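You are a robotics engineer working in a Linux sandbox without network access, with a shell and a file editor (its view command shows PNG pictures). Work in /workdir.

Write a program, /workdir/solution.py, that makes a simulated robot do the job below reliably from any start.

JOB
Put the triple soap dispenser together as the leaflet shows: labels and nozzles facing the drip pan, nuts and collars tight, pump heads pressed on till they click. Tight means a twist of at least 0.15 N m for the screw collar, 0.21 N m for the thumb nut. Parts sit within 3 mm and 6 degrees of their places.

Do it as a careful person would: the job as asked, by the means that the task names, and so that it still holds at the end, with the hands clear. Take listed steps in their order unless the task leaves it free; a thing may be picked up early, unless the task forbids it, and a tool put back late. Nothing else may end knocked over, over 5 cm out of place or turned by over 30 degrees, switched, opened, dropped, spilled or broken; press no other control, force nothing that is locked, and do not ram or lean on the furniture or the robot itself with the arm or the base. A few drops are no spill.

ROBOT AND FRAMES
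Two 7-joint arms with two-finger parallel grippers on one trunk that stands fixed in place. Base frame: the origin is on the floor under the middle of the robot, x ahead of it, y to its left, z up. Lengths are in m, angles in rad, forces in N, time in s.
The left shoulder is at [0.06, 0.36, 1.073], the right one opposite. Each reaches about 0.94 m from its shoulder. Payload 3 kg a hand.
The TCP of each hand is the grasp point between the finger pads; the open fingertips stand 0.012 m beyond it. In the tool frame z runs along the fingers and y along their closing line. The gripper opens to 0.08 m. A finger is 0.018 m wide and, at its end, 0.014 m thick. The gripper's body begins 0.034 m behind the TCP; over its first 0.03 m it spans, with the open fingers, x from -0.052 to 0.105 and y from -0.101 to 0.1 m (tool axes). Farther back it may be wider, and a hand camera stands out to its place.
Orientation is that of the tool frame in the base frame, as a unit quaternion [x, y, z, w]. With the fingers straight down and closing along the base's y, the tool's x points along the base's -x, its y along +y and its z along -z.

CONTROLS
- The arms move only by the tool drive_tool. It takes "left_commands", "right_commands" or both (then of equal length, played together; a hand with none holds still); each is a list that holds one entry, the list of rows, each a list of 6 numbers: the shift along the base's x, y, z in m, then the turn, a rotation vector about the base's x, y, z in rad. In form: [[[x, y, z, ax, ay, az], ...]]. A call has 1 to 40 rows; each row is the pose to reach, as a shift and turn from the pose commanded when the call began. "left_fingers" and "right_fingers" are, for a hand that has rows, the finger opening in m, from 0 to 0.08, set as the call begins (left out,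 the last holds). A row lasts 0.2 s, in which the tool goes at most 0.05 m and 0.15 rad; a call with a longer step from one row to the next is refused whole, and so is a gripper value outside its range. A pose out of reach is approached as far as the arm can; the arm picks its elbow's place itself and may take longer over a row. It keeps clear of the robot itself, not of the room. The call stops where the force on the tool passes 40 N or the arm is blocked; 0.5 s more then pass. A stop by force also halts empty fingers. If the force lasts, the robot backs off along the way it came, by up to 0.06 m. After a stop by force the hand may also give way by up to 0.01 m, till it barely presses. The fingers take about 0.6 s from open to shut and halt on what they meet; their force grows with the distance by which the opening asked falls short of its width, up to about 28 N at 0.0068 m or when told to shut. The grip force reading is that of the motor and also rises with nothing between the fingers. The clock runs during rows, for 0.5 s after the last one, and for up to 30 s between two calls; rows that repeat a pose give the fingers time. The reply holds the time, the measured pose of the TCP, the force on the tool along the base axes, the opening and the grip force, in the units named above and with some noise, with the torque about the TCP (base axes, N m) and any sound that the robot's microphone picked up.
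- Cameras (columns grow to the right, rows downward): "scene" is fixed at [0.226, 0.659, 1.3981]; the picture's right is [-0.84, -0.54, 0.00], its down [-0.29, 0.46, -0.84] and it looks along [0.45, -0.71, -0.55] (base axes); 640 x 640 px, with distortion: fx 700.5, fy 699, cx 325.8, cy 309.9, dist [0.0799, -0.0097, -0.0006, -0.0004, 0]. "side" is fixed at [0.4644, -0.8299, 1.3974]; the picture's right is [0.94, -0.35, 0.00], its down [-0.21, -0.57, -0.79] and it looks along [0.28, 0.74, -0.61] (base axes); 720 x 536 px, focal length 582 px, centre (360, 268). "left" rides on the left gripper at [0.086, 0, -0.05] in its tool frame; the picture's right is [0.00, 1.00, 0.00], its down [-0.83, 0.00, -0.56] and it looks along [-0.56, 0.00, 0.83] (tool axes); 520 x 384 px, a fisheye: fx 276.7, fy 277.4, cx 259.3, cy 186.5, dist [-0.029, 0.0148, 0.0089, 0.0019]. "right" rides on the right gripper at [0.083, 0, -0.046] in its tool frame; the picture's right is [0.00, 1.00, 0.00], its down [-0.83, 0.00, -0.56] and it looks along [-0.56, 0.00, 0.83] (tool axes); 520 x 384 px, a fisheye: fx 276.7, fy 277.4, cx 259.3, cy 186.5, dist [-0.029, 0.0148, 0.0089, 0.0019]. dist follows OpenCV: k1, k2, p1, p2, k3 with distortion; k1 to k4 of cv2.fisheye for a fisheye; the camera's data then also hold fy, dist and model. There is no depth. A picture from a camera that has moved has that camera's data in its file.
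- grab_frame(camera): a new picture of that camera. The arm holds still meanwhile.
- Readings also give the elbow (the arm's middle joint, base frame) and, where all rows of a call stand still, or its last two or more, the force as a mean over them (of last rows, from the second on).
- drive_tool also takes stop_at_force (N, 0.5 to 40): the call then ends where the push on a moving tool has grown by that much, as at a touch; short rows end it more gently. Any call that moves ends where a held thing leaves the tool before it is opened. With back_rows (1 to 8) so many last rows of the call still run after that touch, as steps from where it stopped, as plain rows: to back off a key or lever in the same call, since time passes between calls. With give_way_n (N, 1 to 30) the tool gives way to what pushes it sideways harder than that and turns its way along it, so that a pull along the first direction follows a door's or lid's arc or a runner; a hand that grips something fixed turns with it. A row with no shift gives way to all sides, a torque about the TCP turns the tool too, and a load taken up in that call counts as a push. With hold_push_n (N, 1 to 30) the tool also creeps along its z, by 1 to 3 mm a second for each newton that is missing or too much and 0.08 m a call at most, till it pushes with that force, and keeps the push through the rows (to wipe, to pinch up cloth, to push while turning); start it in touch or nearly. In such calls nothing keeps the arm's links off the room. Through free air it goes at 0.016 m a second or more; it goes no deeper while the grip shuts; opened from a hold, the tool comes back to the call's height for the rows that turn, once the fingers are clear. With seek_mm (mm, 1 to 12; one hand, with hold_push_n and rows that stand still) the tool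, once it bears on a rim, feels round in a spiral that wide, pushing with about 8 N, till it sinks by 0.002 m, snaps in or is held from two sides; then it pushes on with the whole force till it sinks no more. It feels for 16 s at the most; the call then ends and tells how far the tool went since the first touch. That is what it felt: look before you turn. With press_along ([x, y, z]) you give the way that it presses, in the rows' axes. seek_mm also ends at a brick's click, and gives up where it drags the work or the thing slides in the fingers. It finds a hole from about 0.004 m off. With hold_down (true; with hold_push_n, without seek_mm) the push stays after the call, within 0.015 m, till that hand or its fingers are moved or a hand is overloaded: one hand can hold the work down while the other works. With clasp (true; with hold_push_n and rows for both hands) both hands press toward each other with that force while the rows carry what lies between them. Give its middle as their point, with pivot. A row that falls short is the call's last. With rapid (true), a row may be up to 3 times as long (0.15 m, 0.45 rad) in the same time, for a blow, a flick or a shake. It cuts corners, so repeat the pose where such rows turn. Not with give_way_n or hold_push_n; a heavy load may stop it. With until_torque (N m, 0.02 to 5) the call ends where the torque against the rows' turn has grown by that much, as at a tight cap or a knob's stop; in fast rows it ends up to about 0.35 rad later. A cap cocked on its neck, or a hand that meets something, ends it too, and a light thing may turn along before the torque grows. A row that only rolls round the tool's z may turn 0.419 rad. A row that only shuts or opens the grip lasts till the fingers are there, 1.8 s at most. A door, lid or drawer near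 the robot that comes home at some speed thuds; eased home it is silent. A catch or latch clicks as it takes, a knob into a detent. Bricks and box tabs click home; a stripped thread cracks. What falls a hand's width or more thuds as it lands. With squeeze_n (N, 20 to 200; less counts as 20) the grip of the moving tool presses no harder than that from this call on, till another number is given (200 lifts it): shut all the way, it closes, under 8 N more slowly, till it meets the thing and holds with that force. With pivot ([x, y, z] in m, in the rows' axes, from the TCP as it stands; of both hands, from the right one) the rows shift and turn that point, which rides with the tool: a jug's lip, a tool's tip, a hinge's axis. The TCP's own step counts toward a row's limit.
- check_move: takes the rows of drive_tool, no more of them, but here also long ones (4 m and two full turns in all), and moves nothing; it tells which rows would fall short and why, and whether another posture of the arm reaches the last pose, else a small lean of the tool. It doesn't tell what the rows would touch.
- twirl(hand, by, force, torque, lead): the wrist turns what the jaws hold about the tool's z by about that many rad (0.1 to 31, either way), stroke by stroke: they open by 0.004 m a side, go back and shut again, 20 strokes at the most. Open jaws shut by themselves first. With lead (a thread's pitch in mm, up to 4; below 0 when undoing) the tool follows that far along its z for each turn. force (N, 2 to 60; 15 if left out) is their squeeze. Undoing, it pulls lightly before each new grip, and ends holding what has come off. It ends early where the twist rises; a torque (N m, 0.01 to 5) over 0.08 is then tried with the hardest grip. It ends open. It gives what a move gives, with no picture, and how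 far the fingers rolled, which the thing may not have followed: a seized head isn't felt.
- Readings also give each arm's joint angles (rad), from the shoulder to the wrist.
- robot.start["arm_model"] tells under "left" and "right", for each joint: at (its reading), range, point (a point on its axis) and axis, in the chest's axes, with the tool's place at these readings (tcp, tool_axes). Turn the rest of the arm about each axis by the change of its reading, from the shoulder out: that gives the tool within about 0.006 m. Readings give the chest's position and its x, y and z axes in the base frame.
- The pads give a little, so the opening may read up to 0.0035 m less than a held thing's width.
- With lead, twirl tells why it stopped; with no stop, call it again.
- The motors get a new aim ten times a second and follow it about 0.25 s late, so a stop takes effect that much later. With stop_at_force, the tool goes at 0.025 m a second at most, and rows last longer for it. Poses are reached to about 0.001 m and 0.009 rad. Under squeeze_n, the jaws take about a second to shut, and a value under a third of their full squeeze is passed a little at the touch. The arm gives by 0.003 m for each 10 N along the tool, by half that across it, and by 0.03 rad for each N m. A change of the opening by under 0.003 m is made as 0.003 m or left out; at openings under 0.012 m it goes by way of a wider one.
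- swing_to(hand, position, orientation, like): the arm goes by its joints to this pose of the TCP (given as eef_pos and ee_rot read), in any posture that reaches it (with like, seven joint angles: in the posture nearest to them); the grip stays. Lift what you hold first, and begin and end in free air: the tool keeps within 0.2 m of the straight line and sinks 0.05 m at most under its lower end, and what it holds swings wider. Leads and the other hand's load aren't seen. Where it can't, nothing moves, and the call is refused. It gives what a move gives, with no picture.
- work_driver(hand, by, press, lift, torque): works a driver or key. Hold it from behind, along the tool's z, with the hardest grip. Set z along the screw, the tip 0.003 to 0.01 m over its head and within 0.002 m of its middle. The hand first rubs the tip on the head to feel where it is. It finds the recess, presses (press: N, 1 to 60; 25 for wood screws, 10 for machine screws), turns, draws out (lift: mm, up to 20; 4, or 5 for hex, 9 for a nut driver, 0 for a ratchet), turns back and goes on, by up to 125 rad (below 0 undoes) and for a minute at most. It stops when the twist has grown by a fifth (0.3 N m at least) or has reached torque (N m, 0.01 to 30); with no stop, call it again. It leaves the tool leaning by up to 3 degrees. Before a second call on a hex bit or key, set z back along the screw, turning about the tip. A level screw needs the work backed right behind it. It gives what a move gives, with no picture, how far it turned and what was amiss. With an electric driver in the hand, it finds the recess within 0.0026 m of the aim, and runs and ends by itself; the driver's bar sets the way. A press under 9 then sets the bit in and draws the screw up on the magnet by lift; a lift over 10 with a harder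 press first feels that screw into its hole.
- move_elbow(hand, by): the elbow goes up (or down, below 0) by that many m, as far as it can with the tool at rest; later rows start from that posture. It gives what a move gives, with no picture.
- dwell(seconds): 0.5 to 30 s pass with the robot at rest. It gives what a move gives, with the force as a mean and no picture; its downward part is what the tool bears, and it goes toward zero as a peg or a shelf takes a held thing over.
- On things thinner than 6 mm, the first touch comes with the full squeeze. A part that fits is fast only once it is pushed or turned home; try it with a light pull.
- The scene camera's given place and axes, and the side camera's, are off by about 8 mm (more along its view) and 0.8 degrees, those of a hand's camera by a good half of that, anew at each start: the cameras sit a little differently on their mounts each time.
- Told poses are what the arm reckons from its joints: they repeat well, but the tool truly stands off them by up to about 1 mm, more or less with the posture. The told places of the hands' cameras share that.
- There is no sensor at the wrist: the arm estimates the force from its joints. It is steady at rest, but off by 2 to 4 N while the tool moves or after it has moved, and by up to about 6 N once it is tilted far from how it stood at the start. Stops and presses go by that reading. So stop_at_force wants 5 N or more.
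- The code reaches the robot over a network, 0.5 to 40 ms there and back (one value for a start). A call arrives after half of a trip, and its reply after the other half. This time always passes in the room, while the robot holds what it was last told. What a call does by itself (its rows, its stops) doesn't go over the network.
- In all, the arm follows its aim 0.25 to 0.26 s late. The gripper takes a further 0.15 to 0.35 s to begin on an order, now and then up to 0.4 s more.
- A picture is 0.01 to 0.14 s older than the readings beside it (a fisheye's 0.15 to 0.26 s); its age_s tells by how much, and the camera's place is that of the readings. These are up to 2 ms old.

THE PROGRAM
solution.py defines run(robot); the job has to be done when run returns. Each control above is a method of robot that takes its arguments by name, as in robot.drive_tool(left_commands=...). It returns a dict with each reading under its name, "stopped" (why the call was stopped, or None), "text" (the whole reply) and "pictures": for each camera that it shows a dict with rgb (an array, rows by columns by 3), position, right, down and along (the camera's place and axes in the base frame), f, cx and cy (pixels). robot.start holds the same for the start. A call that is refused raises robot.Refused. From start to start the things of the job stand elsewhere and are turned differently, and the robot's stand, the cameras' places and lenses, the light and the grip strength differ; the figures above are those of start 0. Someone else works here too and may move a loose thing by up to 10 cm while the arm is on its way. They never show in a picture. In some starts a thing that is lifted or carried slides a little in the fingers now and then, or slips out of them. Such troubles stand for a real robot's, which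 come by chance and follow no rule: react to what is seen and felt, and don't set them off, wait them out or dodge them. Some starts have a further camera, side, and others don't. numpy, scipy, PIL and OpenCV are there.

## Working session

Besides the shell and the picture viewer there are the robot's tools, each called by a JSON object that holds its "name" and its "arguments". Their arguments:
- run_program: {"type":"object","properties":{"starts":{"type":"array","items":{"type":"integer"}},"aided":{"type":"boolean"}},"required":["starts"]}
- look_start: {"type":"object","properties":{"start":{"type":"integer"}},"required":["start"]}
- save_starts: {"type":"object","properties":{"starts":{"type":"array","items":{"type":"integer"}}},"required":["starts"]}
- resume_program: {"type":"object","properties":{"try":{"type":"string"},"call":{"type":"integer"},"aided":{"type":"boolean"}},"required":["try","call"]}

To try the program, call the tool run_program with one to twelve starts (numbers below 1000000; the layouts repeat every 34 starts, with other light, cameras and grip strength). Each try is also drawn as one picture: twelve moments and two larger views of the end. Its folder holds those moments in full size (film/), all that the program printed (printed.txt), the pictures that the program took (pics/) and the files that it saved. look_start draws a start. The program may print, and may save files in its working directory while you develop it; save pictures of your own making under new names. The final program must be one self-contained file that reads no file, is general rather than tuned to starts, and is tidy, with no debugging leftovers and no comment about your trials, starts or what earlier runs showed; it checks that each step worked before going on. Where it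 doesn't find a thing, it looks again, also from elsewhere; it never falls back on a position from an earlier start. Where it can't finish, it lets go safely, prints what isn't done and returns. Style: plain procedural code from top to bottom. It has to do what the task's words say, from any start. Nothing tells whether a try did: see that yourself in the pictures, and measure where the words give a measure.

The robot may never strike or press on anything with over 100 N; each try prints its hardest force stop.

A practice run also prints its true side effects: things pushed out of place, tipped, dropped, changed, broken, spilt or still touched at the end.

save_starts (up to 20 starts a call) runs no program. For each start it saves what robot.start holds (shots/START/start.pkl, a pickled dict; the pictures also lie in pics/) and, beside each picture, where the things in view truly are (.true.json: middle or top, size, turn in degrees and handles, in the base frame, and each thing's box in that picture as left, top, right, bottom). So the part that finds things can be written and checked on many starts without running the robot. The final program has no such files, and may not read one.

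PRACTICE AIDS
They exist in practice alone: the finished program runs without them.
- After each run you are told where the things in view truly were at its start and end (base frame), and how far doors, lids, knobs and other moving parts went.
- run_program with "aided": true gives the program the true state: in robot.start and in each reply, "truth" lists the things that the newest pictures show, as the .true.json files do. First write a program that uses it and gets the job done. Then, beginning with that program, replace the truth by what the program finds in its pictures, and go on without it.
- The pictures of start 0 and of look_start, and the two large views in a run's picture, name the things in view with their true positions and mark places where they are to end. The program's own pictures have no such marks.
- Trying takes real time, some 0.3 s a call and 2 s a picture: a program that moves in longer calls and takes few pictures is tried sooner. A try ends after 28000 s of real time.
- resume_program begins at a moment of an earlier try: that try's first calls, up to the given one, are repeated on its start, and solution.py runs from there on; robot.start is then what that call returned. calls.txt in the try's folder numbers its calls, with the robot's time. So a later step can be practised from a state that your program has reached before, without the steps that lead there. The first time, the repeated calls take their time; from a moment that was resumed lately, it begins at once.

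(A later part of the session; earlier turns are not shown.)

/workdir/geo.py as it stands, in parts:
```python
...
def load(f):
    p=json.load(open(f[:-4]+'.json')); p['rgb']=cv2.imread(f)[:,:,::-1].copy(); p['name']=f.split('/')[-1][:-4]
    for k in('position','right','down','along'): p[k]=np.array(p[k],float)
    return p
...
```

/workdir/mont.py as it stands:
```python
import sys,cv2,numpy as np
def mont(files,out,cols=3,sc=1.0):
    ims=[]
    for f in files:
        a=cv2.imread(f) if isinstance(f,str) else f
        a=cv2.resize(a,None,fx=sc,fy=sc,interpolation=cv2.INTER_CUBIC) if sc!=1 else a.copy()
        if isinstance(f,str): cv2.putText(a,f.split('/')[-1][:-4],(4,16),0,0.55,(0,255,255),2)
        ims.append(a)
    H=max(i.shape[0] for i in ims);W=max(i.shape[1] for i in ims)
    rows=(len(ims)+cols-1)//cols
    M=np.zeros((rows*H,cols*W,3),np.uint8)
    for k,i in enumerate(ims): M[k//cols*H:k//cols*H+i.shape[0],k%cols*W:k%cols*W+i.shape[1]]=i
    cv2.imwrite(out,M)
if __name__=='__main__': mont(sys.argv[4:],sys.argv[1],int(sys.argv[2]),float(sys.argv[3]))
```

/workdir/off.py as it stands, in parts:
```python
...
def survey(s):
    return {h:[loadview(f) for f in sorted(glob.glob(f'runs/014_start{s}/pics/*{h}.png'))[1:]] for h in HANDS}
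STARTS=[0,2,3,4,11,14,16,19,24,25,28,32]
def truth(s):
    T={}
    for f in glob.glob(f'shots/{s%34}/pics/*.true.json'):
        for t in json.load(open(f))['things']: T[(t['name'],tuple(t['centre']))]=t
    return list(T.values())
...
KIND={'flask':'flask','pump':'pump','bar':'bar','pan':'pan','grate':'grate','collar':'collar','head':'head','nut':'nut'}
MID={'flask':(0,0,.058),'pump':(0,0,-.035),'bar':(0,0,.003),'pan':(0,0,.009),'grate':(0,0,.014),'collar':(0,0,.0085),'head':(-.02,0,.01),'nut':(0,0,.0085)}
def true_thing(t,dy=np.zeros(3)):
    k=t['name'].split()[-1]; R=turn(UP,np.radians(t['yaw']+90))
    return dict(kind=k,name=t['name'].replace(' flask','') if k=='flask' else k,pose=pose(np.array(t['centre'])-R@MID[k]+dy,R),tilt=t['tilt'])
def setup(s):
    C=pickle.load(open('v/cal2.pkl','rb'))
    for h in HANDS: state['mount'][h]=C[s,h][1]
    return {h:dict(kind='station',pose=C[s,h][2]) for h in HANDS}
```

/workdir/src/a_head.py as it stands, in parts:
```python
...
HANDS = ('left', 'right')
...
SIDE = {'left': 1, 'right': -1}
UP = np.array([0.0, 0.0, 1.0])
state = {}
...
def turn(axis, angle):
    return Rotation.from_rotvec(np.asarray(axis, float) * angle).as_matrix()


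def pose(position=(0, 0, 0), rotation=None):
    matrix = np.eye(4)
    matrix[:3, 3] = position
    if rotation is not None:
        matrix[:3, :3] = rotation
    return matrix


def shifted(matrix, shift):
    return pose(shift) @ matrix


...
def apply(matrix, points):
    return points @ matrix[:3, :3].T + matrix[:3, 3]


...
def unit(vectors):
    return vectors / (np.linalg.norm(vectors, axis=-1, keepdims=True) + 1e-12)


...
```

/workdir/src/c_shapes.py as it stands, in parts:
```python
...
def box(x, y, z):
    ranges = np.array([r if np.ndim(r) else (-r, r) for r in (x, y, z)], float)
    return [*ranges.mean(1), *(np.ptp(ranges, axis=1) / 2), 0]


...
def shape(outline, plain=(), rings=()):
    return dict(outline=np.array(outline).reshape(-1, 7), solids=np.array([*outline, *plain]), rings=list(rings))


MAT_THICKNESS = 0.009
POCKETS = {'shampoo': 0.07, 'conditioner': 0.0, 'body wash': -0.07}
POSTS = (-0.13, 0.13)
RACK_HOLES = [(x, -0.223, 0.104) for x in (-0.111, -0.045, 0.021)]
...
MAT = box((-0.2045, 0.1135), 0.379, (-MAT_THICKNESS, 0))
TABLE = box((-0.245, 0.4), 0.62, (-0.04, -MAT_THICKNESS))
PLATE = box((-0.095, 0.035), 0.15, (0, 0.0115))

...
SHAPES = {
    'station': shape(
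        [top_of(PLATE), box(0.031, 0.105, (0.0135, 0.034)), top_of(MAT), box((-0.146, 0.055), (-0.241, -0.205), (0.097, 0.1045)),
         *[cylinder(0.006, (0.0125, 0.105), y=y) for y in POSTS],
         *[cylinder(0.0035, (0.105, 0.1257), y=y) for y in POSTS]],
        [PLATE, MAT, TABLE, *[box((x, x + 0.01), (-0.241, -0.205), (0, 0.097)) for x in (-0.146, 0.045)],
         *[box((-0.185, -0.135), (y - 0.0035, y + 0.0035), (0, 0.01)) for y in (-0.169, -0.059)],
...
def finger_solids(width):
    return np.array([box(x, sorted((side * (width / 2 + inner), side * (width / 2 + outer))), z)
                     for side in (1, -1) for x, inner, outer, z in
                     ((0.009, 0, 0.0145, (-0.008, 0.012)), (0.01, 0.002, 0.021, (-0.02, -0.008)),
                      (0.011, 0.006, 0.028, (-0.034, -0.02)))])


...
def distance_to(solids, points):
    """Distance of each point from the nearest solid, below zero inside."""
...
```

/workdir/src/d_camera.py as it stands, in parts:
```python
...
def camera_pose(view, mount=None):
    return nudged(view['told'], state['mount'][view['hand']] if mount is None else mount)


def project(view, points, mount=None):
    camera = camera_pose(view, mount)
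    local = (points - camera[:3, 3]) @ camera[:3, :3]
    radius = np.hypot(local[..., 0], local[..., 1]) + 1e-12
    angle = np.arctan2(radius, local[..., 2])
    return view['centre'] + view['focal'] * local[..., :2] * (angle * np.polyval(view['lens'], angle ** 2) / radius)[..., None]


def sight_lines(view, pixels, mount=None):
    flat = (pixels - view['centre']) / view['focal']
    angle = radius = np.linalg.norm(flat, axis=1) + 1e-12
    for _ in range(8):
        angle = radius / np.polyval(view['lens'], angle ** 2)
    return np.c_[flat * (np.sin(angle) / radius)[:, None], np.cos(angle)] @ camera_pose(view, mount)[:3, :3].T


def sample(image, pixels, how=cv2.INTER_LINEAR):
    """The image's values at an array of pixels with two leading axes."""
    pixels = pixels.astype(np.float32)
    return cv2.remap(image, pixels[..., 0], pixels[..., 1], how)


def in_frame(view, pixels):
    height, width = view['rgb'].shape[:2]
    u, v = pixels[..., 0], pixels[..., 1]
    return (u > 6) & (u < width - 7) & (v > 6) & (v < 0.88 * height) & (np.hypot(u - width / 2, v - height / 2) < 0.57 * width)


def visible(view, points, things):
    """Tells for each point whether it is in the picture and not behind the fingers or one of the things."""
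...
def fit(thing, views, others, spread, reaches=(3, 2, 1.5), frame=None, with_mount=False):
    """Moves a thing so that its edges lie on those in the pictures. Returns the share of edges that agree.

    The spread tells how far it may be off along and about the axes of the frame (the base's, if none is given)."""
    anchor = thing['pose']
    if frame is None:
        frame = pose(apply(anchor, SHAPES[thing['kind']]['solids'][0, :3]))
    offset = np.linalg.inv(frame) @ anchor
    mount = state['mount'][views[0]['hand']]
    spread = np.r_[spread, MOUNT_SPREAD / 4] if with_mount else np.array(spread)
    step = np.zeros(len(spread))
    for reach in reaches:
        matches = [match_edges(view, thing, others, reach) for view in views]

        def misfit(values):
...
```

```bash
cd /workdir; cat > t5.py <<'E'
from off import *
import matplotlib
E
python -c "import matplotlib" 2>&1; cat > t5.py <<'E'
from off import *
rng=np.random.default_rng(0)
D={}
def surf(kind,n=300):
    S=SHAPES[kind]['outline'][0]; p=rng.uniform(-.8,.8,(n,3))*S[3:6]
    if S[6]: p=p[np.hypot(p[:,0],p[:,1])<.8*S[3]]
    return p+S[:3]
for s in STARTS:
    V=survey(s); st=setup(s)
    things=[true_thing(t) for t in truth(s) if t['name'].split()[-1] in KIND]
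    for h in HANDS:
        S=st[h]; 
        def col(P,others):
            o=[]
            for v in V[h]:
                ok=visible(v,P,others)&(np.linalg.norm(P-camera_pose(v)[:3,3],axis=1)<.45)
                if ok.any(): o.append(sample(v['rgb'],project(v,P[ok])[None])[0])
            return np.vstack(o).astype(float) if o else np.zeros((0,3))
        g=np.c_[rng.uniform(-.2,.11,600),rng.uniform(-.37,.37,600),np.full(600,.001)]
        mat=col(apply(S['pose'],g),things+[S]); m=np.median(mat,0)
        w=np.c_[rng.uniform(-.23,.1,600),SIDE[h]*rng.uniform(.39,.58,600),np.full(600,-.008)]
        wood=col(apply(S['pose'],w),things+[S])
        print(s,h,m,np.median(wood,0))
        def add(k,c):
            l=np.log((c+8)/(m+8)); D.setdefault(k,[]).append(np.c_[l[:,0]-l[:,1],l[:,2]-l[:,1],l[:,1]])
        add('mat',mat); add('wood',wood)
        for t in things:
            if t['tilt']==0 and t['kind']!='pump':
                add(t['name'],col(apply(t['pose'],surf(t['kind'])),[S]+[o for o in things if o is not t]) if t['kind'] not in('bar','grate','pan') else col(apply(t['pose'],surf(t['kind'])+[0,0,.001]),[S]))
im=np.full((900,1000,3),255,np.uint8)
C={'mat':(160,140,60),'wood':(100,180,220),'shampoo':(0,100,255),'conditioner':(200,100,255),'body wash':(0,160,0),'pan':(150,150,150),'collar':(255,0,0),'nut':(0,0,0),'head':(0,0,0),'bar':(100,100,100),'grate':(255,255,0)}
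for k,v in D.items():
    v=np.vstack(v); print(k,len(v),np.percentile(v,[5,50,95],axis=0).T.round(2).tolist())
    for p in v[rng.choice(len(v),2500)]: cv2.circle(im,(int(350+p[0]*450),int(250-p[1]*400)),1,C[k],-1)
for a in np.arange(-.5,1.5,.25): cv2.putText(im,f'{a:.2f}',(int(350+a*450),890),0,.5,(0,0,0)); cv2.putText(im,f'{-a:.2f}',(0,int(250+a*400)),0,.5,(0,0,0))
cv2.imwrite('v/chroma.png',im)
E
python t5.py
```

```text
Traceback (most recent call last):
  File "<string>", line 1, in <module>
    import matplotlib
ModuleNotFoundError: No module named 'matplotlib'
0 left [112. 139. 143.] [210. 171. 127.]
0 right [ 98. 122. 128.] [230. 199. 154.]
2 left [141. 178. 190.] [253. 209. 159.]
2 right [ 97. 119. 124.] [240. 203. 157.]
3 left [117. 151. 158.] [232. 202. 147.]
3 right [107. 137. 142.] [245.  214.5 166. ]
4 left [112. 149. 159.] [188. 158. 113.]
4 right [ 99. 130. 138.] [237. 208. 161.]
11 left [108. 136. 136.] [204. 167. 117.]
11 right [109. 136. 134.] [254. 237. 173.]
14 left [117.  148.  158.5] [207.  169.5 125. ]
14 right [113. 148. 160.] [255. 238. 191.]
16 left [134. 166. 166.] [240. 197. 139.]
16 right [100. 128. 129.] [234. 213. 162.]
19 left [111. 143. 149.] [197.5 160.  116. ]
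19 right [ 91. 117. 122.] [240. 209. 160.]
24 left [107. 131. 131.] [199.5 166.  115. ]
24 right [104. 126. 123.] [251. 208. 149.]
25 left [107. 136. 141.] [191. 157. 114.]
25 right [ 99. 126. 134.] [254. 221. 174.]
28 left [147. 187. 197.] [235. 201. 147.]
28 right [103. 135. 146.] [249. 229. 182.]
32 left [109. 128. 125.] [196. 152. 104.]
32 right [112. 136. 135.] [254. 220. 162.]
mat 24254 [[-0.03, 0.0, 0.07], [-0.02, 0.0, 0.02], [-0.47, 0.0, 0.25]]
wood 27205 [[0.27, 0.38, 0.44], [-0.37, -0.31, -0.25], [-0.09, 0.37, 0.57]]
shampoo 12100 [[0.24, 0.66, 0.79], [-0.77, -0.63, -0.08], [-0.79, -0.25, 0.15]]
body wash 13290 [[-0.27, -0.2, 0.16], [-0.5, -0.43, -0.12], [-0.52, -0.1, 0.24]]
bar 23831 [[0.02, 0.22, 0.25], [-0.07, -0.04, 0.01], [-0.8, 0.29, 0.58]]
pan 17837 [[0.21, 0.23, 0.25], [-0.09, -0.06, -0.04], [0.16, 0.43, 0.58]]
grate 29563 [[0.05, 0.17, 0.22], [-0.04, -0.01, 0.02], [-0.84, -0.27, 0.16]]
collar 38930 [[0.01, 0.2, 0.24], [-0.06, -0.02, 0.04], [-1.64, -0.06, 0.5]]
head 30036 [[0.1, 0.23, 0.27], [-0.07, -0.03, 0.02], [-1.34, -0.58, 0.05]]
nut 11970 [[0.2, 0.24, 0.31], [-0.08, -0.03, 0.0], [-1.44, -0.44, 0.04]]
conditioner 14761 [[0.3, 0.47, 0.55], [-0.03, 0.04, 0.09], [-0.41, -0.02, 0.3]]
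```

View /workdir/v/chroma.png

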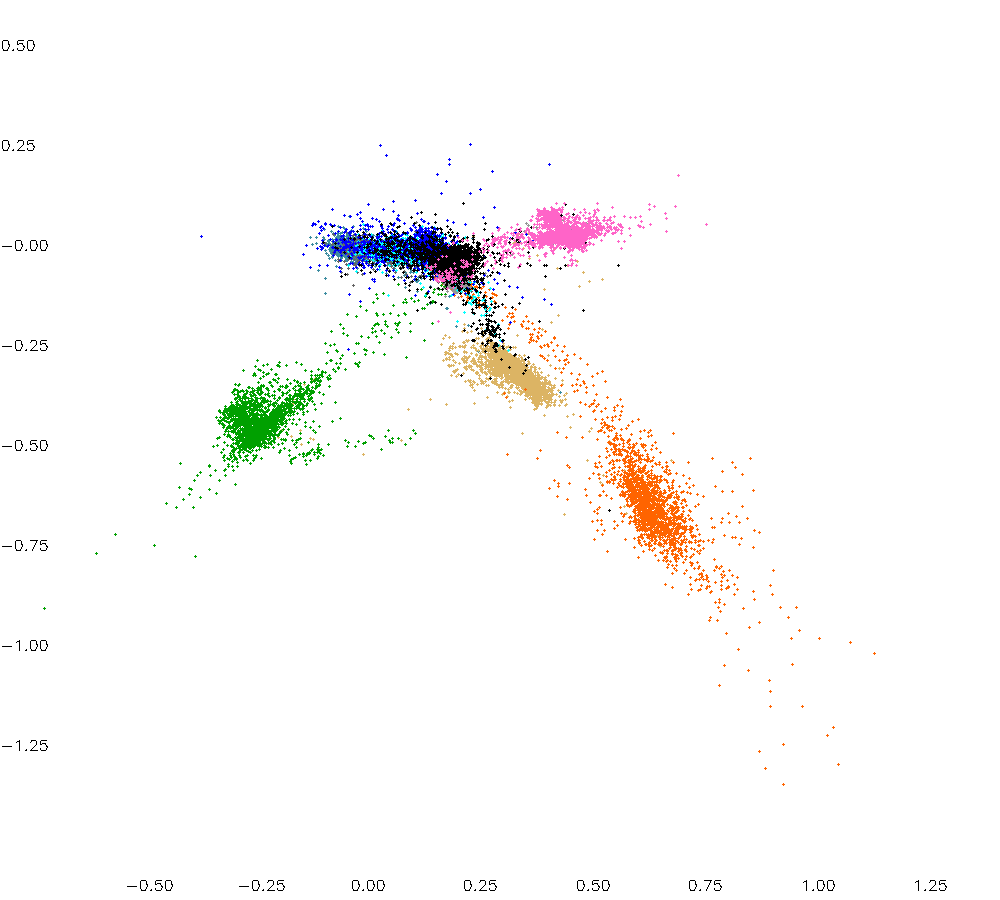

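```bash
cd /workdir; python -c "
from off import *
print({t['name'] for s in range(34) for t in truth(s)})
print(json.load(open(glob.glob('shots/1/pics/*side.true.json')[0]))['things'][0] if glob.glob('shots/1/pics/*side.true.json') else '')
s=2;V=survey(s);st=setup(s)
def ortho(v,S,z,x=(-.26,.25),y=(-.66,.66),res=.001):
    X,Y=np.meshgrid(np.arange(x[1],x[0],-res),np.arange(y[1],y[0],-res),indexing='ij')
    P=apply(S['pose'],np.dstack([X,Y,X*0+z])); return sample(v['rgb'],project(v,P))[:,:,::-1]
a=ortho(V['left'][5],st['left'],-.009); b=ortho(V['right'][5],st['right'],-.009); c=ortho(V['left'][1],st['left'],0.003)
cv2.imwrite('v/o.png',np.vstack([a,b,c]))
"
```

```text
{'screw collar', 'drip pan', 'body wash flask', 'drip grate', 'dip tube pump', 'lock bar', 'thumb nut', 'pump head', 'shampoo flask', 'conditioner flask'}
{'name': 'shampoo flask', 'centre': [0.834, 0.21, 0.807], 'size': [0.048, 0.048, 0.116], 'yaw': -37.0, 'tilt': 0, 'foot_top_z': [0.749, 0.865], 'box': [328, 172, 354, 227]}
```

View /workdir/v/o.png

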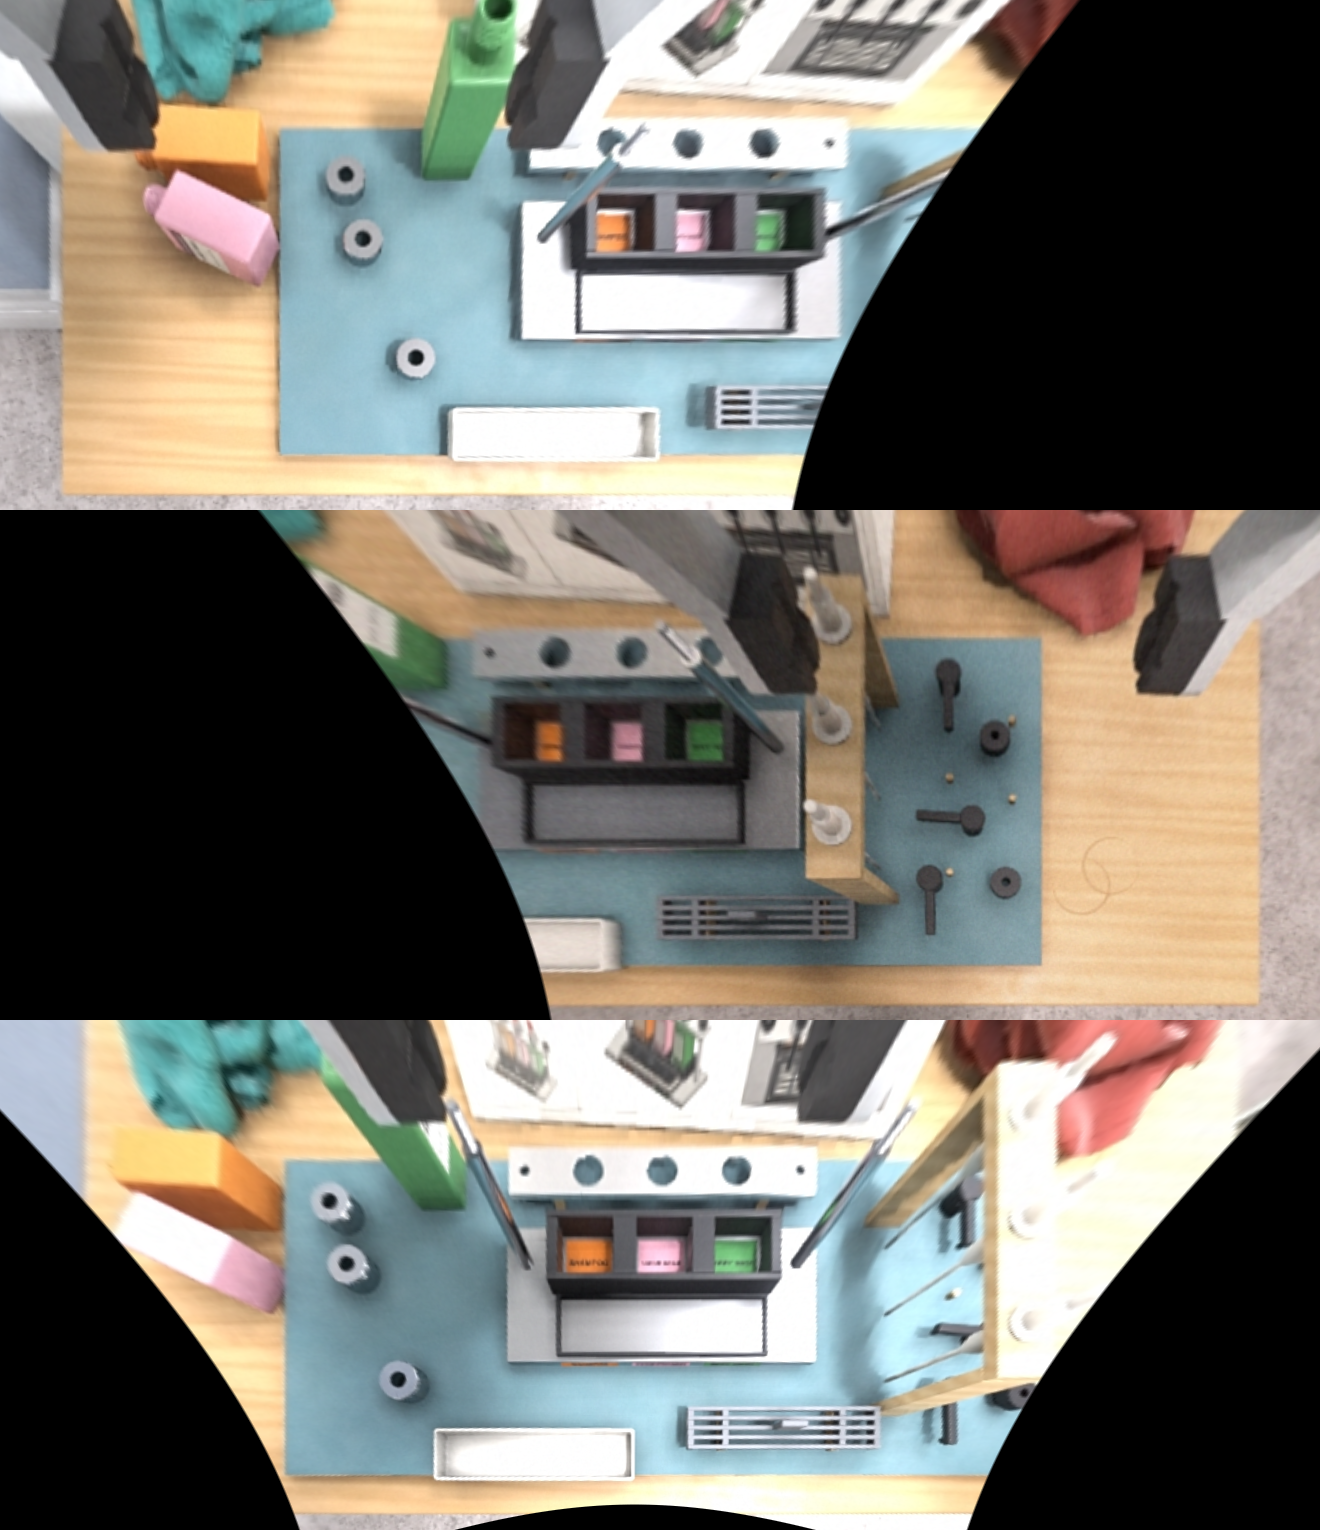

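```bash
cd /workdir; cat > t6.py <<'E'
from off import *
sift=cv2.SIFT_create(2500,contrastThreshold=.015)
im=np.full((700,1500,3),255,np.uint8)
for n,s in enumerate(STARTS):
    V=survey(s); st=setup(s); P=[];C=[]
    for h in HANDS:
        F=[]
        for v in V[h]:
            g=cv2.resize(cv2.cvtColor(v['rgb'],cv2.COLOR_RGB2GRAY),None,fx=2,fy=2,interpolation=cv2.INTER_CUBIC); k,d=sift.detectAndCompute(g,None); F.append(((np.array([p.pt for p in k])+.25)/2-.5,d))
        for i,j in itertools.combinations(range(7),2):
            m=[m for m,o in cv2.BFMatcher().knnMatch(F[i][1],F[j][1],k=2) if m.distance<.7*o.distance]
            if len(m)<3: continue
            a=F[i][0][[x.queryIdx for x in m]]; b=F[j][0][[x.trainIdx for x in m]]
            ra,rb=sight_lines(V[h][i],a),sight_lines(V[h][j],b); oa,ob=camera_pose(V[h][i])[:3,3],camera_pose(V[h][j])[:3,3]
            nn=np.cross(ra,rb); den=(nn**2).sum(1); t=(np.cross(ob-oa,rb)*nn).sum(1)/den; e=abs(unit(nn)@(ob-oa))
            ok=(e<.001)&(den>.03)&(t>.1)&(np.linalg.norm(a-b,axis=1)>3)
            P.append(apply(np.linalg.inv(st[h]['pose']),oa+ra[ok]*t[ok,None])); C.append(sample(V[h][i]['rgb'],a[None])[0][ok])
    P=np.vstack(P);C=np.vstack(C); L=P[(P[:,0]>.135)&(abs(P[:,1])<.2)&(P[:,2]>0.0)&(P[:,0]<.4)&(P[:,2]<.35)]
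    r=least_squares(lambda q:q[0]+q[1]*L[:,1]+q[2]*L[:,2]-L[:,0],[.15,0,.5],loss='cauchy',f_scale=.002).x
    print(s,len(L),r,L[:,2].max().round(3))
    for p,c in zip(P,C):
        if p[0]>.115 and p[0]<.4 and -.003<p[2]<.35:
            cv2.circle(im,(int(750-p[1]*1000),int(350-p[2]*1000)),1,[int(x*.8) for x in c[::-1]],-1); cv2.circle(im,(int(750-p[1]*1000),int(790-p[0]*1000)),1,[int(x*.8) for x in c[::-1]],-1)
cv2.imwrite('v/o.png',im)
E
python t6.py
```

```text
0 765 [ 0.1533 -0.0384  0.5773] 0.216
2 994 [0.1536 0.0556 0.5769] 0.2
3 863 [0.1601 0.015  0.575 ] 0.219
4 1199 [ 0.1464 -0.042   0.5748] 0.222
11 1030 [ 0.1357 -0.0103  0.5727] 0.213
14 915 [0.15  0.051 0.575] 0.199
16 1097 [ 0.1463 -0.0536  0.575 ] 0.219
19 1311 [0.1533 0.0516 0.5748] 0.224
24 1061 [ 0.1623 -0.0126  0.5781] 0.192
25 1293 [ 0.1517 -0.0038  0.5703] 0.219
28 1037 [ 0.1497 -0.0156  0.573 ] 0.208
32 921 [0.1434 0.0342 0.5761] 0.196
```

View /workdir/v/o.png

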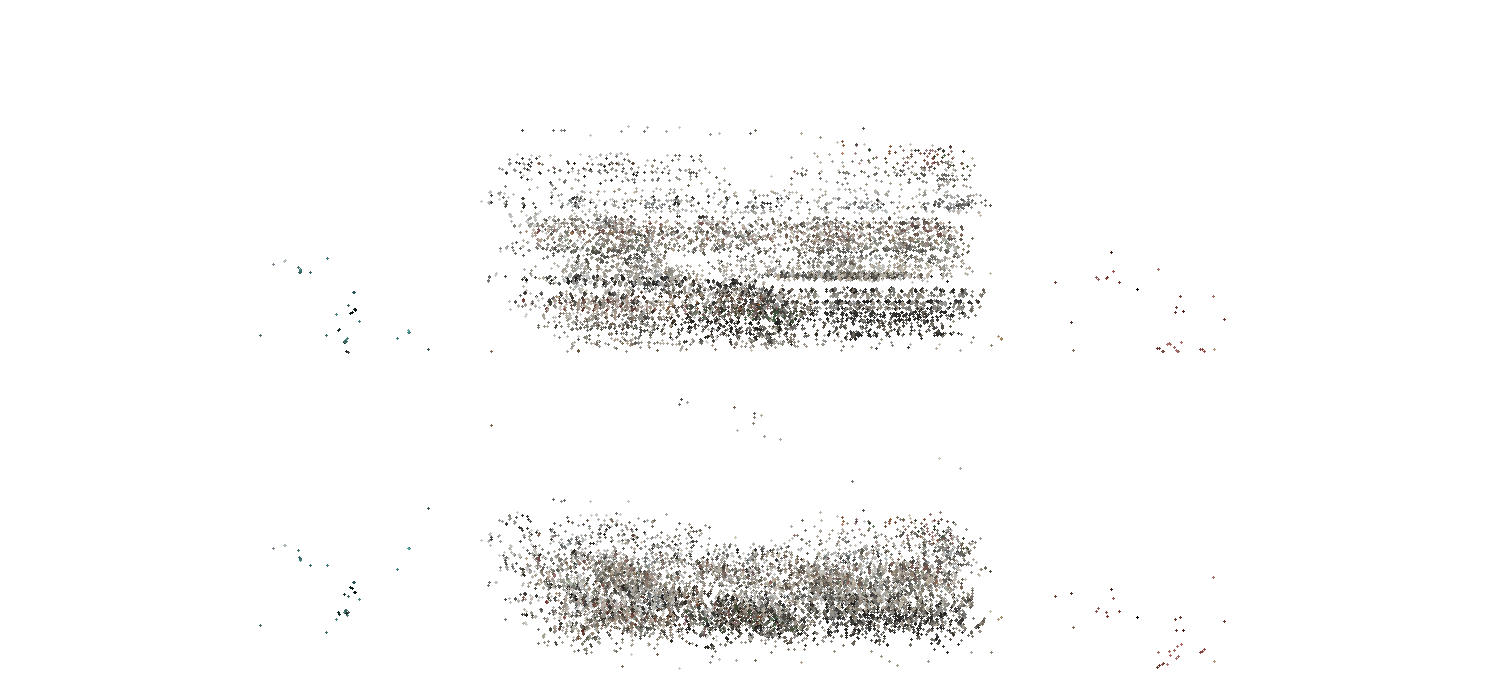

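```bash
cd /workdir; python - <<'E'
s=open('src/c_shapes.py').read()
s=s.replace("""TABLE = box((-0.245, 0.4), 0.62, (-0.04, -MAT_THICKNESS))
""","""TABLE = box((-0.245, 0.4), 0.6, (-0.04, -MAT_THICKNESS))
LEAFLET = [box((0.138 + 0.575 * z, 0.4), 0.26, (z, z + 0.03)) for z in np.arange(-0.01, 0.26, 0.03)]
CLOTHS = box((0.16, 0.4), 0.55, (-MAT_THICKNESS, 0.08))
""")
s=s.replace("[PLATE, MAT, TABLE, *[box","[PLATE, MAT, TABLE, CLOTHS, *LEAFLET,\n         *[box")
s=s.replace("""MAT_THICKNESS = 0.009
""","""TABLE_HEIGHT = 0.74
MAT_THICKNESS = 0.009
""")
s+='''

def surface_points(solids, spacing):
    """Points all over the outside of the solids."""
    parts = []
    for solid in solids:
        axes = [np.linspace(-1, 1, 1 + int(np.ceil(2 * half / spacing))) for half in solid[3:6]]
        points = np.stack(np.meshgrid(*axes), axis=-1).reshape(-1, 3)
        points = points[abs(points).max(1) == 1]
        if solid[6]:
            points[:, :2] = unit(points[:, :2]) * abs(points[:, :2]).max(1, keepdims=True)
        parts.append(solid[:3] + points * solid[3:6])
    points = np.vstack(parts)
    return points[distance_to(solids, points) > -1e-4]


SKIN = {kind: surface_points(SHAPES[kind]['solids'], 0.004) for kind in SHAPES if kind != 'station'}


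def middle(thing):
    return apply(thing['pose'], SHAPES[thing['kind']]['solids'][0, :3])
'''
open('src/c_shapes.py','w').write(s)
s=open('src/d_camera.py').read()
s=s.replace("frame = pose(apply(anchor, SHAPES[thing['kind']]['solids'][0, :3]))","frame = pose(middle(thing))")
open('src/d_camera.py','w').write(s)
E
cat > src/e_find.py <<'E'


# ---------------------------------------------------------------- finding things

# Colours as log(red / green) and log(blue / green), counted from the mat's.
TINTS = {'mat': (0, 0), 'wood': (0.37, -0.31), 'grey': (0.21, -0.04), 'cloth': (0.95, 0.05),
         'shampoo': (0.66, -0.63), 'conditioner': (0.45, 0.04), 'body wash': (-0.22, -0.44)}
# How bright the grey parts are, as the log of their ratio to the mat.
TONES = {'pan': (0, 9), 'pump': (-0.1, 9), 'grate': (-9, 0.35), 'nut': (-9, 0.15), 'head': (-9, 0.15)}
CELL = 0.002
CELLS = np.stack(np.meshgrid(np.arange(0.5, 0.96, CELL), np.arange(-0.8, 0.8, CELL), [0.0], indexing='ij'), axis=-1)[:, :, 0]

# The ways a part can rest, as turns about its x and y in degrees, and the turn about the vertical after which it repeats.
RESTS = {'flask': [(0, 0, 90), (0, 90, 360)],
         'pan': [(0, 0, 180)],
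         'grate': [(0, 0, 180)],
         'bar': [(0, 0, 180)],
         'collar': [(0, 0, 1)],
         'nut': [(0, 0, 1)],
         'head': [(0, -7, 360)],
         'pump': [(0, 84, 360)]}


def tints_of(colours, hand):
    logs = np.log((colours + np.float32(8)) / (state['mat colour'][hand] + 8))
    return logs[..., ::2] - logs[..., 1:2], logs[..., 1]


def learn_mat_colour(view):
    """The mat is the bluest large area on the table."""
    pixels = project(view, CELLS[30:180:3, 200:600:3] + TABLE_HEIGHT * UP)
    colours = sample(view['rgb'], pixels)[in_frame(view, pixels)] + 1.0
    blueness = np.log(colours[:, 2] / colours[:, 0])
    state['mat colour'][view['hand']] = np.median(colours[abs(blueness - np.percentile(blueness, 80)) < 0.08], axis=0)


def likeness(view, thing):
    """An image that tells how well each pixel's colour suits the thing."""
    if 'classes' not in view:
        tints, view['tones'] = tints_of(cv2.GaussianBlur(view['rgb'], (0, 0), 0.8), view['hand'])
        nearest = np.argmin([np.sum((tints - np.float32(tint)) ** 2, axis=2) for tint in TINTS.values()], axis=0)
        view['classes'] = {name: nearest == i for i, name in enumerate(TINTS)}
    grey, tones = view['classes']['grey'], view['tones']
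    if thing['kind'] == 'flask':
        return np.float32(view['classes'][thing['name']] + 0.7 * grey)
    low, high = TONES.get(thing['kind'], (-9, 9))
    return np.float32((grey | (tones < -1.2)) & (tones > low) & (tones < high))


def uncovered(view, things):
    """An image that is 1 where the picture shows neither the fingers nor one of the things."""
    image = np.ones(view['rgb'].shape[:2], np.uint8)
    fingers = finger_solids(view['width']) + [0, 0, 0, 0.003, 0.003, 0.003, 0]
    camera = camera_pose(view)
    for solids, place in [(fingers, view['tool'])] + [(SHAPES[t['kind']]['solids'], t['pose']) for t in things]:
        for solid in solids[(solids[:, 2] + solids[:, 5] != 0) & (solids[:, 4] < 0.2)]:
            points = apply(place, surface_points(solid[None], max(solid[3:6]) / 2))
            points = points[unit(points - camera[:3, 3]) @ camera[:3, 2] > 0.2]
            if len(points):
                cv2.fillConvexPoly(image, cv2.convexHull(np.int32(project(view, points).round())), 0)
    return cv2.erode(image, np.ones((3, 3)))


def ground_height(points):
    station = state['station']['pose']
    local = apply(np.linalg.inv(station), points)
    return station[2, 3] - MAT_THICKNESS * (abs(local[..., :2] - MAT[:2]) > MAT[3:5]).any(-1)


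def set_down(kind, rotation, position):
    """The pose in which a part, so turned, rests on the ground with its frame's origin above the position."""
    place = pose(position, rotation)
    skin = apply(place, SKIN[kind])
    return shifted(place, np.max(ground_height(skin) - skin[:, 2]) * UP)


def occupancy(thing, views, masks, points):
    """For each point of a level grid, how far the pictures agree that the thing's colour is there."""
    total, weight = np.zeros(points.shape[:2]), np.zeros(points.shape[:2])
    for view, mask in zip(views, masks):
        pixels = project(view, points)
        distance = np.linalg.norm(points - camera_pose(view)[:3, 3], axis=2)
        counts = in_frame(view, pixels) * sample(mask, pixels, cv2.INTER_NEAREST) * (distance < 0.55) / distance ** 2
        total += counts * sample(likeness(view, thing), pixels)
        weight += counts
    return np.float32(((total + 0.5) / (weight + 1)) ** 2)


def best_matches(occupied, solids, rotation, height, yaws, count):
    """Where the cut through the solids at that height suits the occupied cells best: score, cell and rotation."""
    size = int((np.max(np.linalg.norm(abs(solids[:, :3]) + solids[:, 3:6], axis=1)) + 0.012) / CELL)
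    steps = np.arange(-size, size + 1) * CELL
    plane = np.stack(np.meshgrid(steps, steps, [height], indexing='ij'), axis=-1).reshape(-1, 3)
    scores = []
    for yaw in yaws:
        depth = distance_to(solids, plane @ turn(UP, yaw) @ rotation).reshape(len(steps), -1)
        inside = depth < 0.0005
        around = cv2.dilate(np.uint8(inside), cv2.getStructuringElement(cv2.MORPH_ELLIPSE, (9, 9))) & ~inside
        scores.append(cv2.filter2D(occupied, -1, np.float32(inside / inside.sum() - around / around.sum())))
    best = np.max(scores, axis=0)
    peaks = np.argwhere(best == cv2.dilate(best, np.ones((9, 9))))
    peaks = sorted(map(tuple, peaks), key=lambda cell: -best[cell])[:count]
    return [(best[cell], cell, turn(UP, yaws[np.argmax([score[cell] for score in scores])]) @ rotation) for cell in peaks]


def find_station(views):
    station = dict(kind='station', name='base')
    occupied = occupancy(station, views, [uncovered(view, []) for view in views], CELLS + (TABLE_HEIGHT + 0.02) * UP)
    found = []
    for _, cell, rotation in best_matches(occupied, np.array([PLATE]), np.eye(3), 0.01, np.radians(range(-21, 22, 3)), 3):
        place = pose(CELLS[cell] + (TABLE_HEIGHT + MAT_THICKNESS) * UP, rotation)
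        trial = dict(station, pose=place)
        share = fit(trial, views, [], (0.01, 0.01, 0.01, 0.002, 0.002, 0.05), (8, 6, 4, 3, 2, 1.5))
        found.append((share, trial))
    return max(found, key=lambda entry: entry[0])


def best_views(thing, views, others, count=4):
    """The pictures that show most of the thing from close by."""
    skin = apply(thing['pose'], SKIN[thing['kind']][::7])
    worth = [np.mean(visible(view, skin, others)) ** 2 / np.linalg.norm(camera_pose(view)[:3, 3] - middle(thing)) for view in views]
    return [views[i] for i in np.argsort(worth)[::-1][:count] if worth[i] >= 0.2 * max(worth)]


def coloured_share(thing, views, others):
    """How much of what the pictures should show of the thing has its colour."""
    skin = apply(thing['pose'], SKIN[thing['kind']])
    values = [sample(likeness(view, thing), project(view, skin)[None])[0, visible(view, skin, others)] for view in views]
    return np.sum(np.concatenate(values)) / max(1, sum(map(len, values)))


def search(part, views, others):
    """Looks for a part that rests on the table or the mat. Returns the best score and the pose that has it."""
    kind = part['kind']
    masks = [uncovered(view, others) for view in views]
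    local = apply(np.linalg.inv(state['station']['pose']), CELLS)
    on_table = (abs(local[..., 1]) < 0.6) & (local[..., 0] > -0.255) & (local[..., 0] < 0.15)
    guesses = []
    for about_x, about_y, period in RESTS[kind]:
        rotation = turn((0, 1, 0), np.radians(about_y)) @ turn((1, 0, 0), np.radians(about_x))
        heights = SKIN[kind] @ rotation[2]
        cut = np.clip(np.percentile(heights, 70), heights.min() + 0.004, heights.min() + 0.03)
        points = CELLS + (ground_height(CELLS) + cut - heights.min())[..., None] * UP
        occupied = occupancy(part, views, masks, points) * on_table
        step = 4 if kind in ('bar', 'pan', 'grate', 'pump') else 10
        guesses += best_matches(occupied, SHAPES[kind]['solids'], rotation, cut, np.radians(range(0, period, step)), 4)
    found = []
    for score, cell, rotation in sorted(guesses, key=lambda guess: -guess[0])[:5]:
        trial = dict(part, pose=set_down(kind, rotation, CELLS[cell]))
        chosen = best_views(trial, views, others)
        fit(trial, chosen, others, (0.005, 0.005, 0.006, 0.1, 0.1, 0.15), (6, 4, 3, 2))
        share = fit(trial, chosen, others, (0.002, 0.002, 0.002, 0.1, 0.1, 0.1), (2, 1.5))
        found.append((share * coloured_share(trial, chosen, others), trial['pose'], score, share))
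    return sorted(found, key=lambda entry: -entry[0])
E
cat > t7.py <<'E'
from off import *
state['mat colour']={}
for s in ([int(a) for a in sys.argv[1:]] or STARTS):
    V=survey(s); st=setup(s); t0=time.time()
    for h in HANDS: learn_mat_colour(V[h][0])
    sh,S=find_station(V['left'][:3]); print('==',s,state['mat colour'],round(sh,2),(S['pose'][:3,3]-st['left']['pose'][:3,3])*1000,round(time.time()-t0,1))
    state['station']=S; world=[S]; T=[true_thing(t) for t in truth(s) if t['name'].split()[-1] in KIND]
    world+=[dict(kind='pump',name='pump',pose=S['pose']@pose(p)) for p in RACK_HOLES]
    for h,names in (('left',['shampoo','conditioner','body wash','bar','pan','collar','collar','collar']),('right',['grate','head','head','head','nut','nut'])):
        for n in names:
            part=dict(kind='flask' if n in POCKETS else n,name=n); t0=time.time()
            F=search(part,V[h],world); part['pose']=F[0][1]; world.append(part)
            c=apply(part['pose'],np.array(MID[part['kind']])); tt=min([t for t in T if t['name']==n],key=lambda t:np.linalg.norm(apply(t['pose'],np.array(MID[t['kind']]))-c))
            e=(c-apply(tt['pose'],np.array(MID[tt['kind']])))*1000
            print(f'{n:12s}',e.round(1),'tilt %.0f/%.0f'%(np.degrees(np.arccos(part['pose'][2,2])),tt['tilt']),' '.join('%.2f(%.2f,%.2f)'%(f[0],f[2],f[3]) for f in F[:4]),'%.1fs'%(time.time()-t0))
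    pickle.dump(world,open(f'v/world{s}.pkl','wb'))
E
python t7.py 2 4 25
```

```text
== 2 {'left': array([138., 175., 186.]), 'right': array([116., 142., 147.])} 0.8 [-0.1688 -0.088  -0.0184] 0.8
shampoo      [ 0.6  3.6 -1.4] tilt 90/90 0.48(0.50,0.62) 0.46(0.50,0.60) 0.18(0.49,0.28) 0.15(0.50,0.22) 1.6s
conditioner  [-0.9 -0.7 -0.4] tilt 90/90 0.69(0.37,0.79) 0.69(0.38,0.79) 0.20(0.37,0.27) 0.19(0.41,0.26) 1.5s
body wash    [-0.4 -1.2 -0.1] tilt 1/0 0.59(0.51,0.65) 0.20(0.49,0.27) 0.15(0.50,0.21) 0.12(0.49,0.17) 1.6s
bar          [  8.7  -2.3 -13.2] tilt 6/0 0.44(0.45,0.52) 0.39(0.45,0.57) 0.38(0.44,0.48) 0.36(0.45,0.52) 1.6s
pan          [-1.  -0.6  0.4] tilt 1/0 0.74(0.76,0.80) 0.19(0.32,0.32) 0.15(0.31,0.29) 0.13(0.32,0.21) 1.1s
collar       [-0.6 -0.6  0.3] tilt 0/0 0.72(0.84,0.92) 0.69(0.81,0.91) 0.66(0.83,0.93) 0.50(0.45,0.54) 0.5s
collar       [-0.6 -0.6 -0. ] tilt 1/0 0.69(0.81,0.91) 0.66(0.83,0.93) 0.50(0.45,0.54) 0.31(0.44,0.46) 0.5s
collar       [-1.  -0.3  0.1] tilt 2/0 0.66(0.83,0.93) 0.50(0.45,0.54) 0.31(0.44,0.46) 0.19(0.34,0.25) 0.4s
grate        [ 1.   0.4 -8.8] tilt 11/0 0.48(0.47,0.60) 0.46(0.36,0.70) 0.38(0.31,0.39) 0.31(0.38,0.50) 1.5s
head         [0.  0.  0.7] tilt 1/0 0.62(0.77,0.83) 0.60(0.76,0.78) 0.60(0.77,0.76) 0.16(0.64,0.29) 0.9s
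head         [-0.5 -0.1  0.2] tilt 2/0 0.60(0.76,0.78) 0.60(0.77,0.76) 0.17(0.64,0.28) 0.16(0.64,0.29) 0.9s
head         [-0.5 -0.1  0.3] tilt 1/0 0.60(0.77,0.76) 0.17(0.64,0.28) 0.16(0.64,0.29) 0.16(0.64,0.28) 0.9s
nut          [-0.3  0.4  0.3] tilt 2/0 0.62(0.85,0.77) 0.62(0.86,0.75) 0.17(0.28,0.23) 0.17(0.29,0.27) 0.6s
nut          [134.6  10.3   0.5] tilt 2/0 0.62(0.86,0.75) 0.17(0.28,0.23) 0.17(0.29,0.27) 0.11(0.24,0.25) 0.6s
== 4 {'left': array([ 98., 132., 141.]), 'right': array([101., 132., 139.])} 0.78 [-0.143  -0.0916 -0.1616] 0.8
shampoo      [ 0.6  0.4 -0.7] tilt 90/90 0.76(0.51,0.79) 0.76(0.48,0.79) 0.19(0.49,0.24) 0.12(0.49,0.16) 1.6s
conditioner  [ 0.3 -0.2 -0.2] tilt 0/0 0.76(0.39,0.79) 0.39(0.39,0.41) 0.16(0.44,0.22) 0.16(0.46,0.23) 1.5s
body wash    [ 2.8 -7.5  3.2] tilt 2/13 0.29(0.37,0.39) 0.09(0.37,0.16) 0.09(0.35,0.16) 0.08(0.36,0.15) 1.6s
bar          [ 0.4 -0.1 -0.5] tilt 1/0 0.88(0.45,0.99) 0.65(0.45,0.82) 0.55(0.40,0.77) 0.41(0.41,0.55) 1.6s
pan          [-0.3  0.  -5.1] tilt 10/13 0.67(0.72,0.73) 0.08(0.29,0.18) 0.07(0.27,0.11) 0.04(0.29,0.62) 1.1s
collar       [0.1 0.1 0.5] tilt 1/0 0.70(0.81,0.90) 0.70(0.73,0.94) 0.64(0.83,0.84) 0.30(0.45,0.44) 0.5s
collar       [0.1 0.4 0.1] tilt 1/0 0.70(0.73,0.94) 0.64(0.83,0.84) 0.30(0.45,0.44) 0.07(0.43,0.35) 0.5s
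collar       [0.1 0.1 0.2] tilt 0/0 0.64(0.83,0.84) 0.48(0.42,0.50) 0.30(0.45,0.44) 0.07(0.43,0.35) 0.5s
grate        [ 1.4 -0.6 -9.3] tilt 12/0 0.48(0.37,0.68) 0.41(0.33,0.61) 0.40(0.32,0.61) 0.27(0.30,0.50) 1.5s
head         [ 0.4 -0.3  0.4] tilt 1/0 0.63(0.77,0.82) 0.62(0.75,0.81) 0.54(0.80,0.73) 0.16(0.65,0.25) 0.9s
head         [ 0.8 -0.4  0.4] tilt 2/0 0.62(0.75,0.81) 0.54(0.80,0.73) 0.21(0.64,0.32) 0.16(0.65,0.25) 0.9s
head         [ 0.1 -0.   0.8] tilt 0/0 0.54(0.80,0.73) 0.23(0.64,0.30) 0.16(0.64,0.27) 0.16(0.65,0.25) 0.9s
nut          [ 0.2 -0.3  0.7] tilt 0/0 0.67(0.85,0.86) 0.64(0.84,0.84) 0.16(0.20,0.24) 0.06(0.20,0.40) 0.5s
nut          [128.5  17.8   0.5] tilt 2/0 0.64(0.84,0.84) 0.52(0.21,0.88) 0.16(0.20,0.24) 0.06(0.20,0.40) 0.5s
== 25 {'left': array([ 98., 126., 131.]), 'right': array([108., 137., 146.])} 0.83 [-0.2556 -0.0975  0.0251] 0.7
shampoo      [0.1 0.2 0.1] tilt 1/0 0.51(0.38,0.68) 0.12(0.34,0.24) 0.10(0.34,0.19) 0.08(0.31,0.18) 1.6s
conditioner  [ 1.4  1.7 -1.2] tilt 6/13 0.40(0.39,0.42) 0.24(0.40,0.28) 0.10(0.43,0.19) 0.10(0.43,0.17) 1.5s
body wash    [ 6.9  0.3 -1.6] tilt 2/0 0.27(0.48,0.34) 0.17(0.52,0.29) 0.14(0.48,0.20) 0.11(0.49,0.17) 1.4s
bar          [ 1.1  0.6 -0.6] tilt 1/0 0.89(0.45,0.99) 0.65(0.42,0.81) 0.39(0.42,0.56) 0.32(0.42,0.40) 1.5s
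pan          [ 1.3  3.4 -3.1] tilt 7/17 0.70(0.82,0.77) 0.11(0.27,0.20) 0.11(0.26,0.20) 0.09(0.25,0.17) 1.1s
collar       [0.8 0.4 0.2] tilt 1/0 0.71(0.81,0.89) 0.70(0.81,0.91) 0.70(0.80,0.91) 0.49(0.46,0.53) 0.4s
collar       [0.8 0.5 0.2] tilt 0/0 0.70(0.81,0.91) 0.70(0.80,0.91) 0.49(0.46,0.53) 0.32(0.44,0.40) 0.5s
collar       [ 0.7  0.7 -0.2] tilt 2/0 0.70(0.80,0.91) 0.49(0.46,0.53) 0.32(0.44,0.40) 0.17(0.34,0.26) 0.4s
grate        [  1.1 -33.5  -4.1] tilt 13/0 0.50(0.35,0.75) 0.43(0.43,0.57) 0.43(0.37,0.60) 0.27(0.35,0.44) 1.4s
head         [ 0.8 -0.5  0.9] tilt 1/0 0.62(0.75,0.80) 0.60(0.68,0.81) 0.57(0.79,0.75) 0.24(0.64,0.32) 0.8s
head         [ 1.1 -0.5  0. ] tilt 2/0 0.60(0.68,0.81) 0.57(0.79,0.75) 0.24(0.64,0.32) 0.23(0.63,0.32) 0.8s
head         [ 0.8 -0.6  1.2] tilt 3/0 0.57(0.79,0.75) 0.24(0.64,0.32) 0.23(0.63,0.32) 0.20(0.48,0.32) 0.9s
nut          [ 0.9 -0.3  0.9] tilt 1/0 0.69(0.83,0.81) 0.66(0.85,0.85) 0.33(0.37,0.39) 0.30(0.31,0.39) 0.5s
nut          [53.4 21.7  1.1] tilt 3/0 0.66(0.85,0.85) 0.33(0.37,0.39) 0.30(0.31,0.39) 0.10(0.21,0.21) 0.5s
```

```bash
cd /workdir; python -c "
from off import *
def ortho(v,S,z,x=(-.035,.035),y=(-.11,.11),res=.0002):
    X,Y=np.meshgrid(np.arange(x[1],x[0],-res),np.arange(y[1],y[0],-res),indexing='ij')
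    P=apply(S,np.dstack([X,Y,X*0+z])); a=sample(v['rgb'],project(v,P),cv2.INTER_CUBIC)[:,:,::-1].copy()
    for k in range(-30,31,10): cv2.line(a,(0,175+k*5),(12,175+k*5),(0,0,255))
    for k in range(-100,101,10): cv2.line(a,(550+k*5,0),(550+k*5,12),(0,0,255))
    return a
o=[]
for s in (2,19):
    V=survey(s);st=setup(s)
    T={t['name']:true_thing(t) for t in truth(s)}
    o+=[ortho(V['right'][1],T['drip grate']['pose'],.0105),ortho(V['left'][1],T['drip pan']['pose'],.0177)]
cv2.imwrite('v/o.png',np.vstack(o))
"
```

```text
(no output)
```

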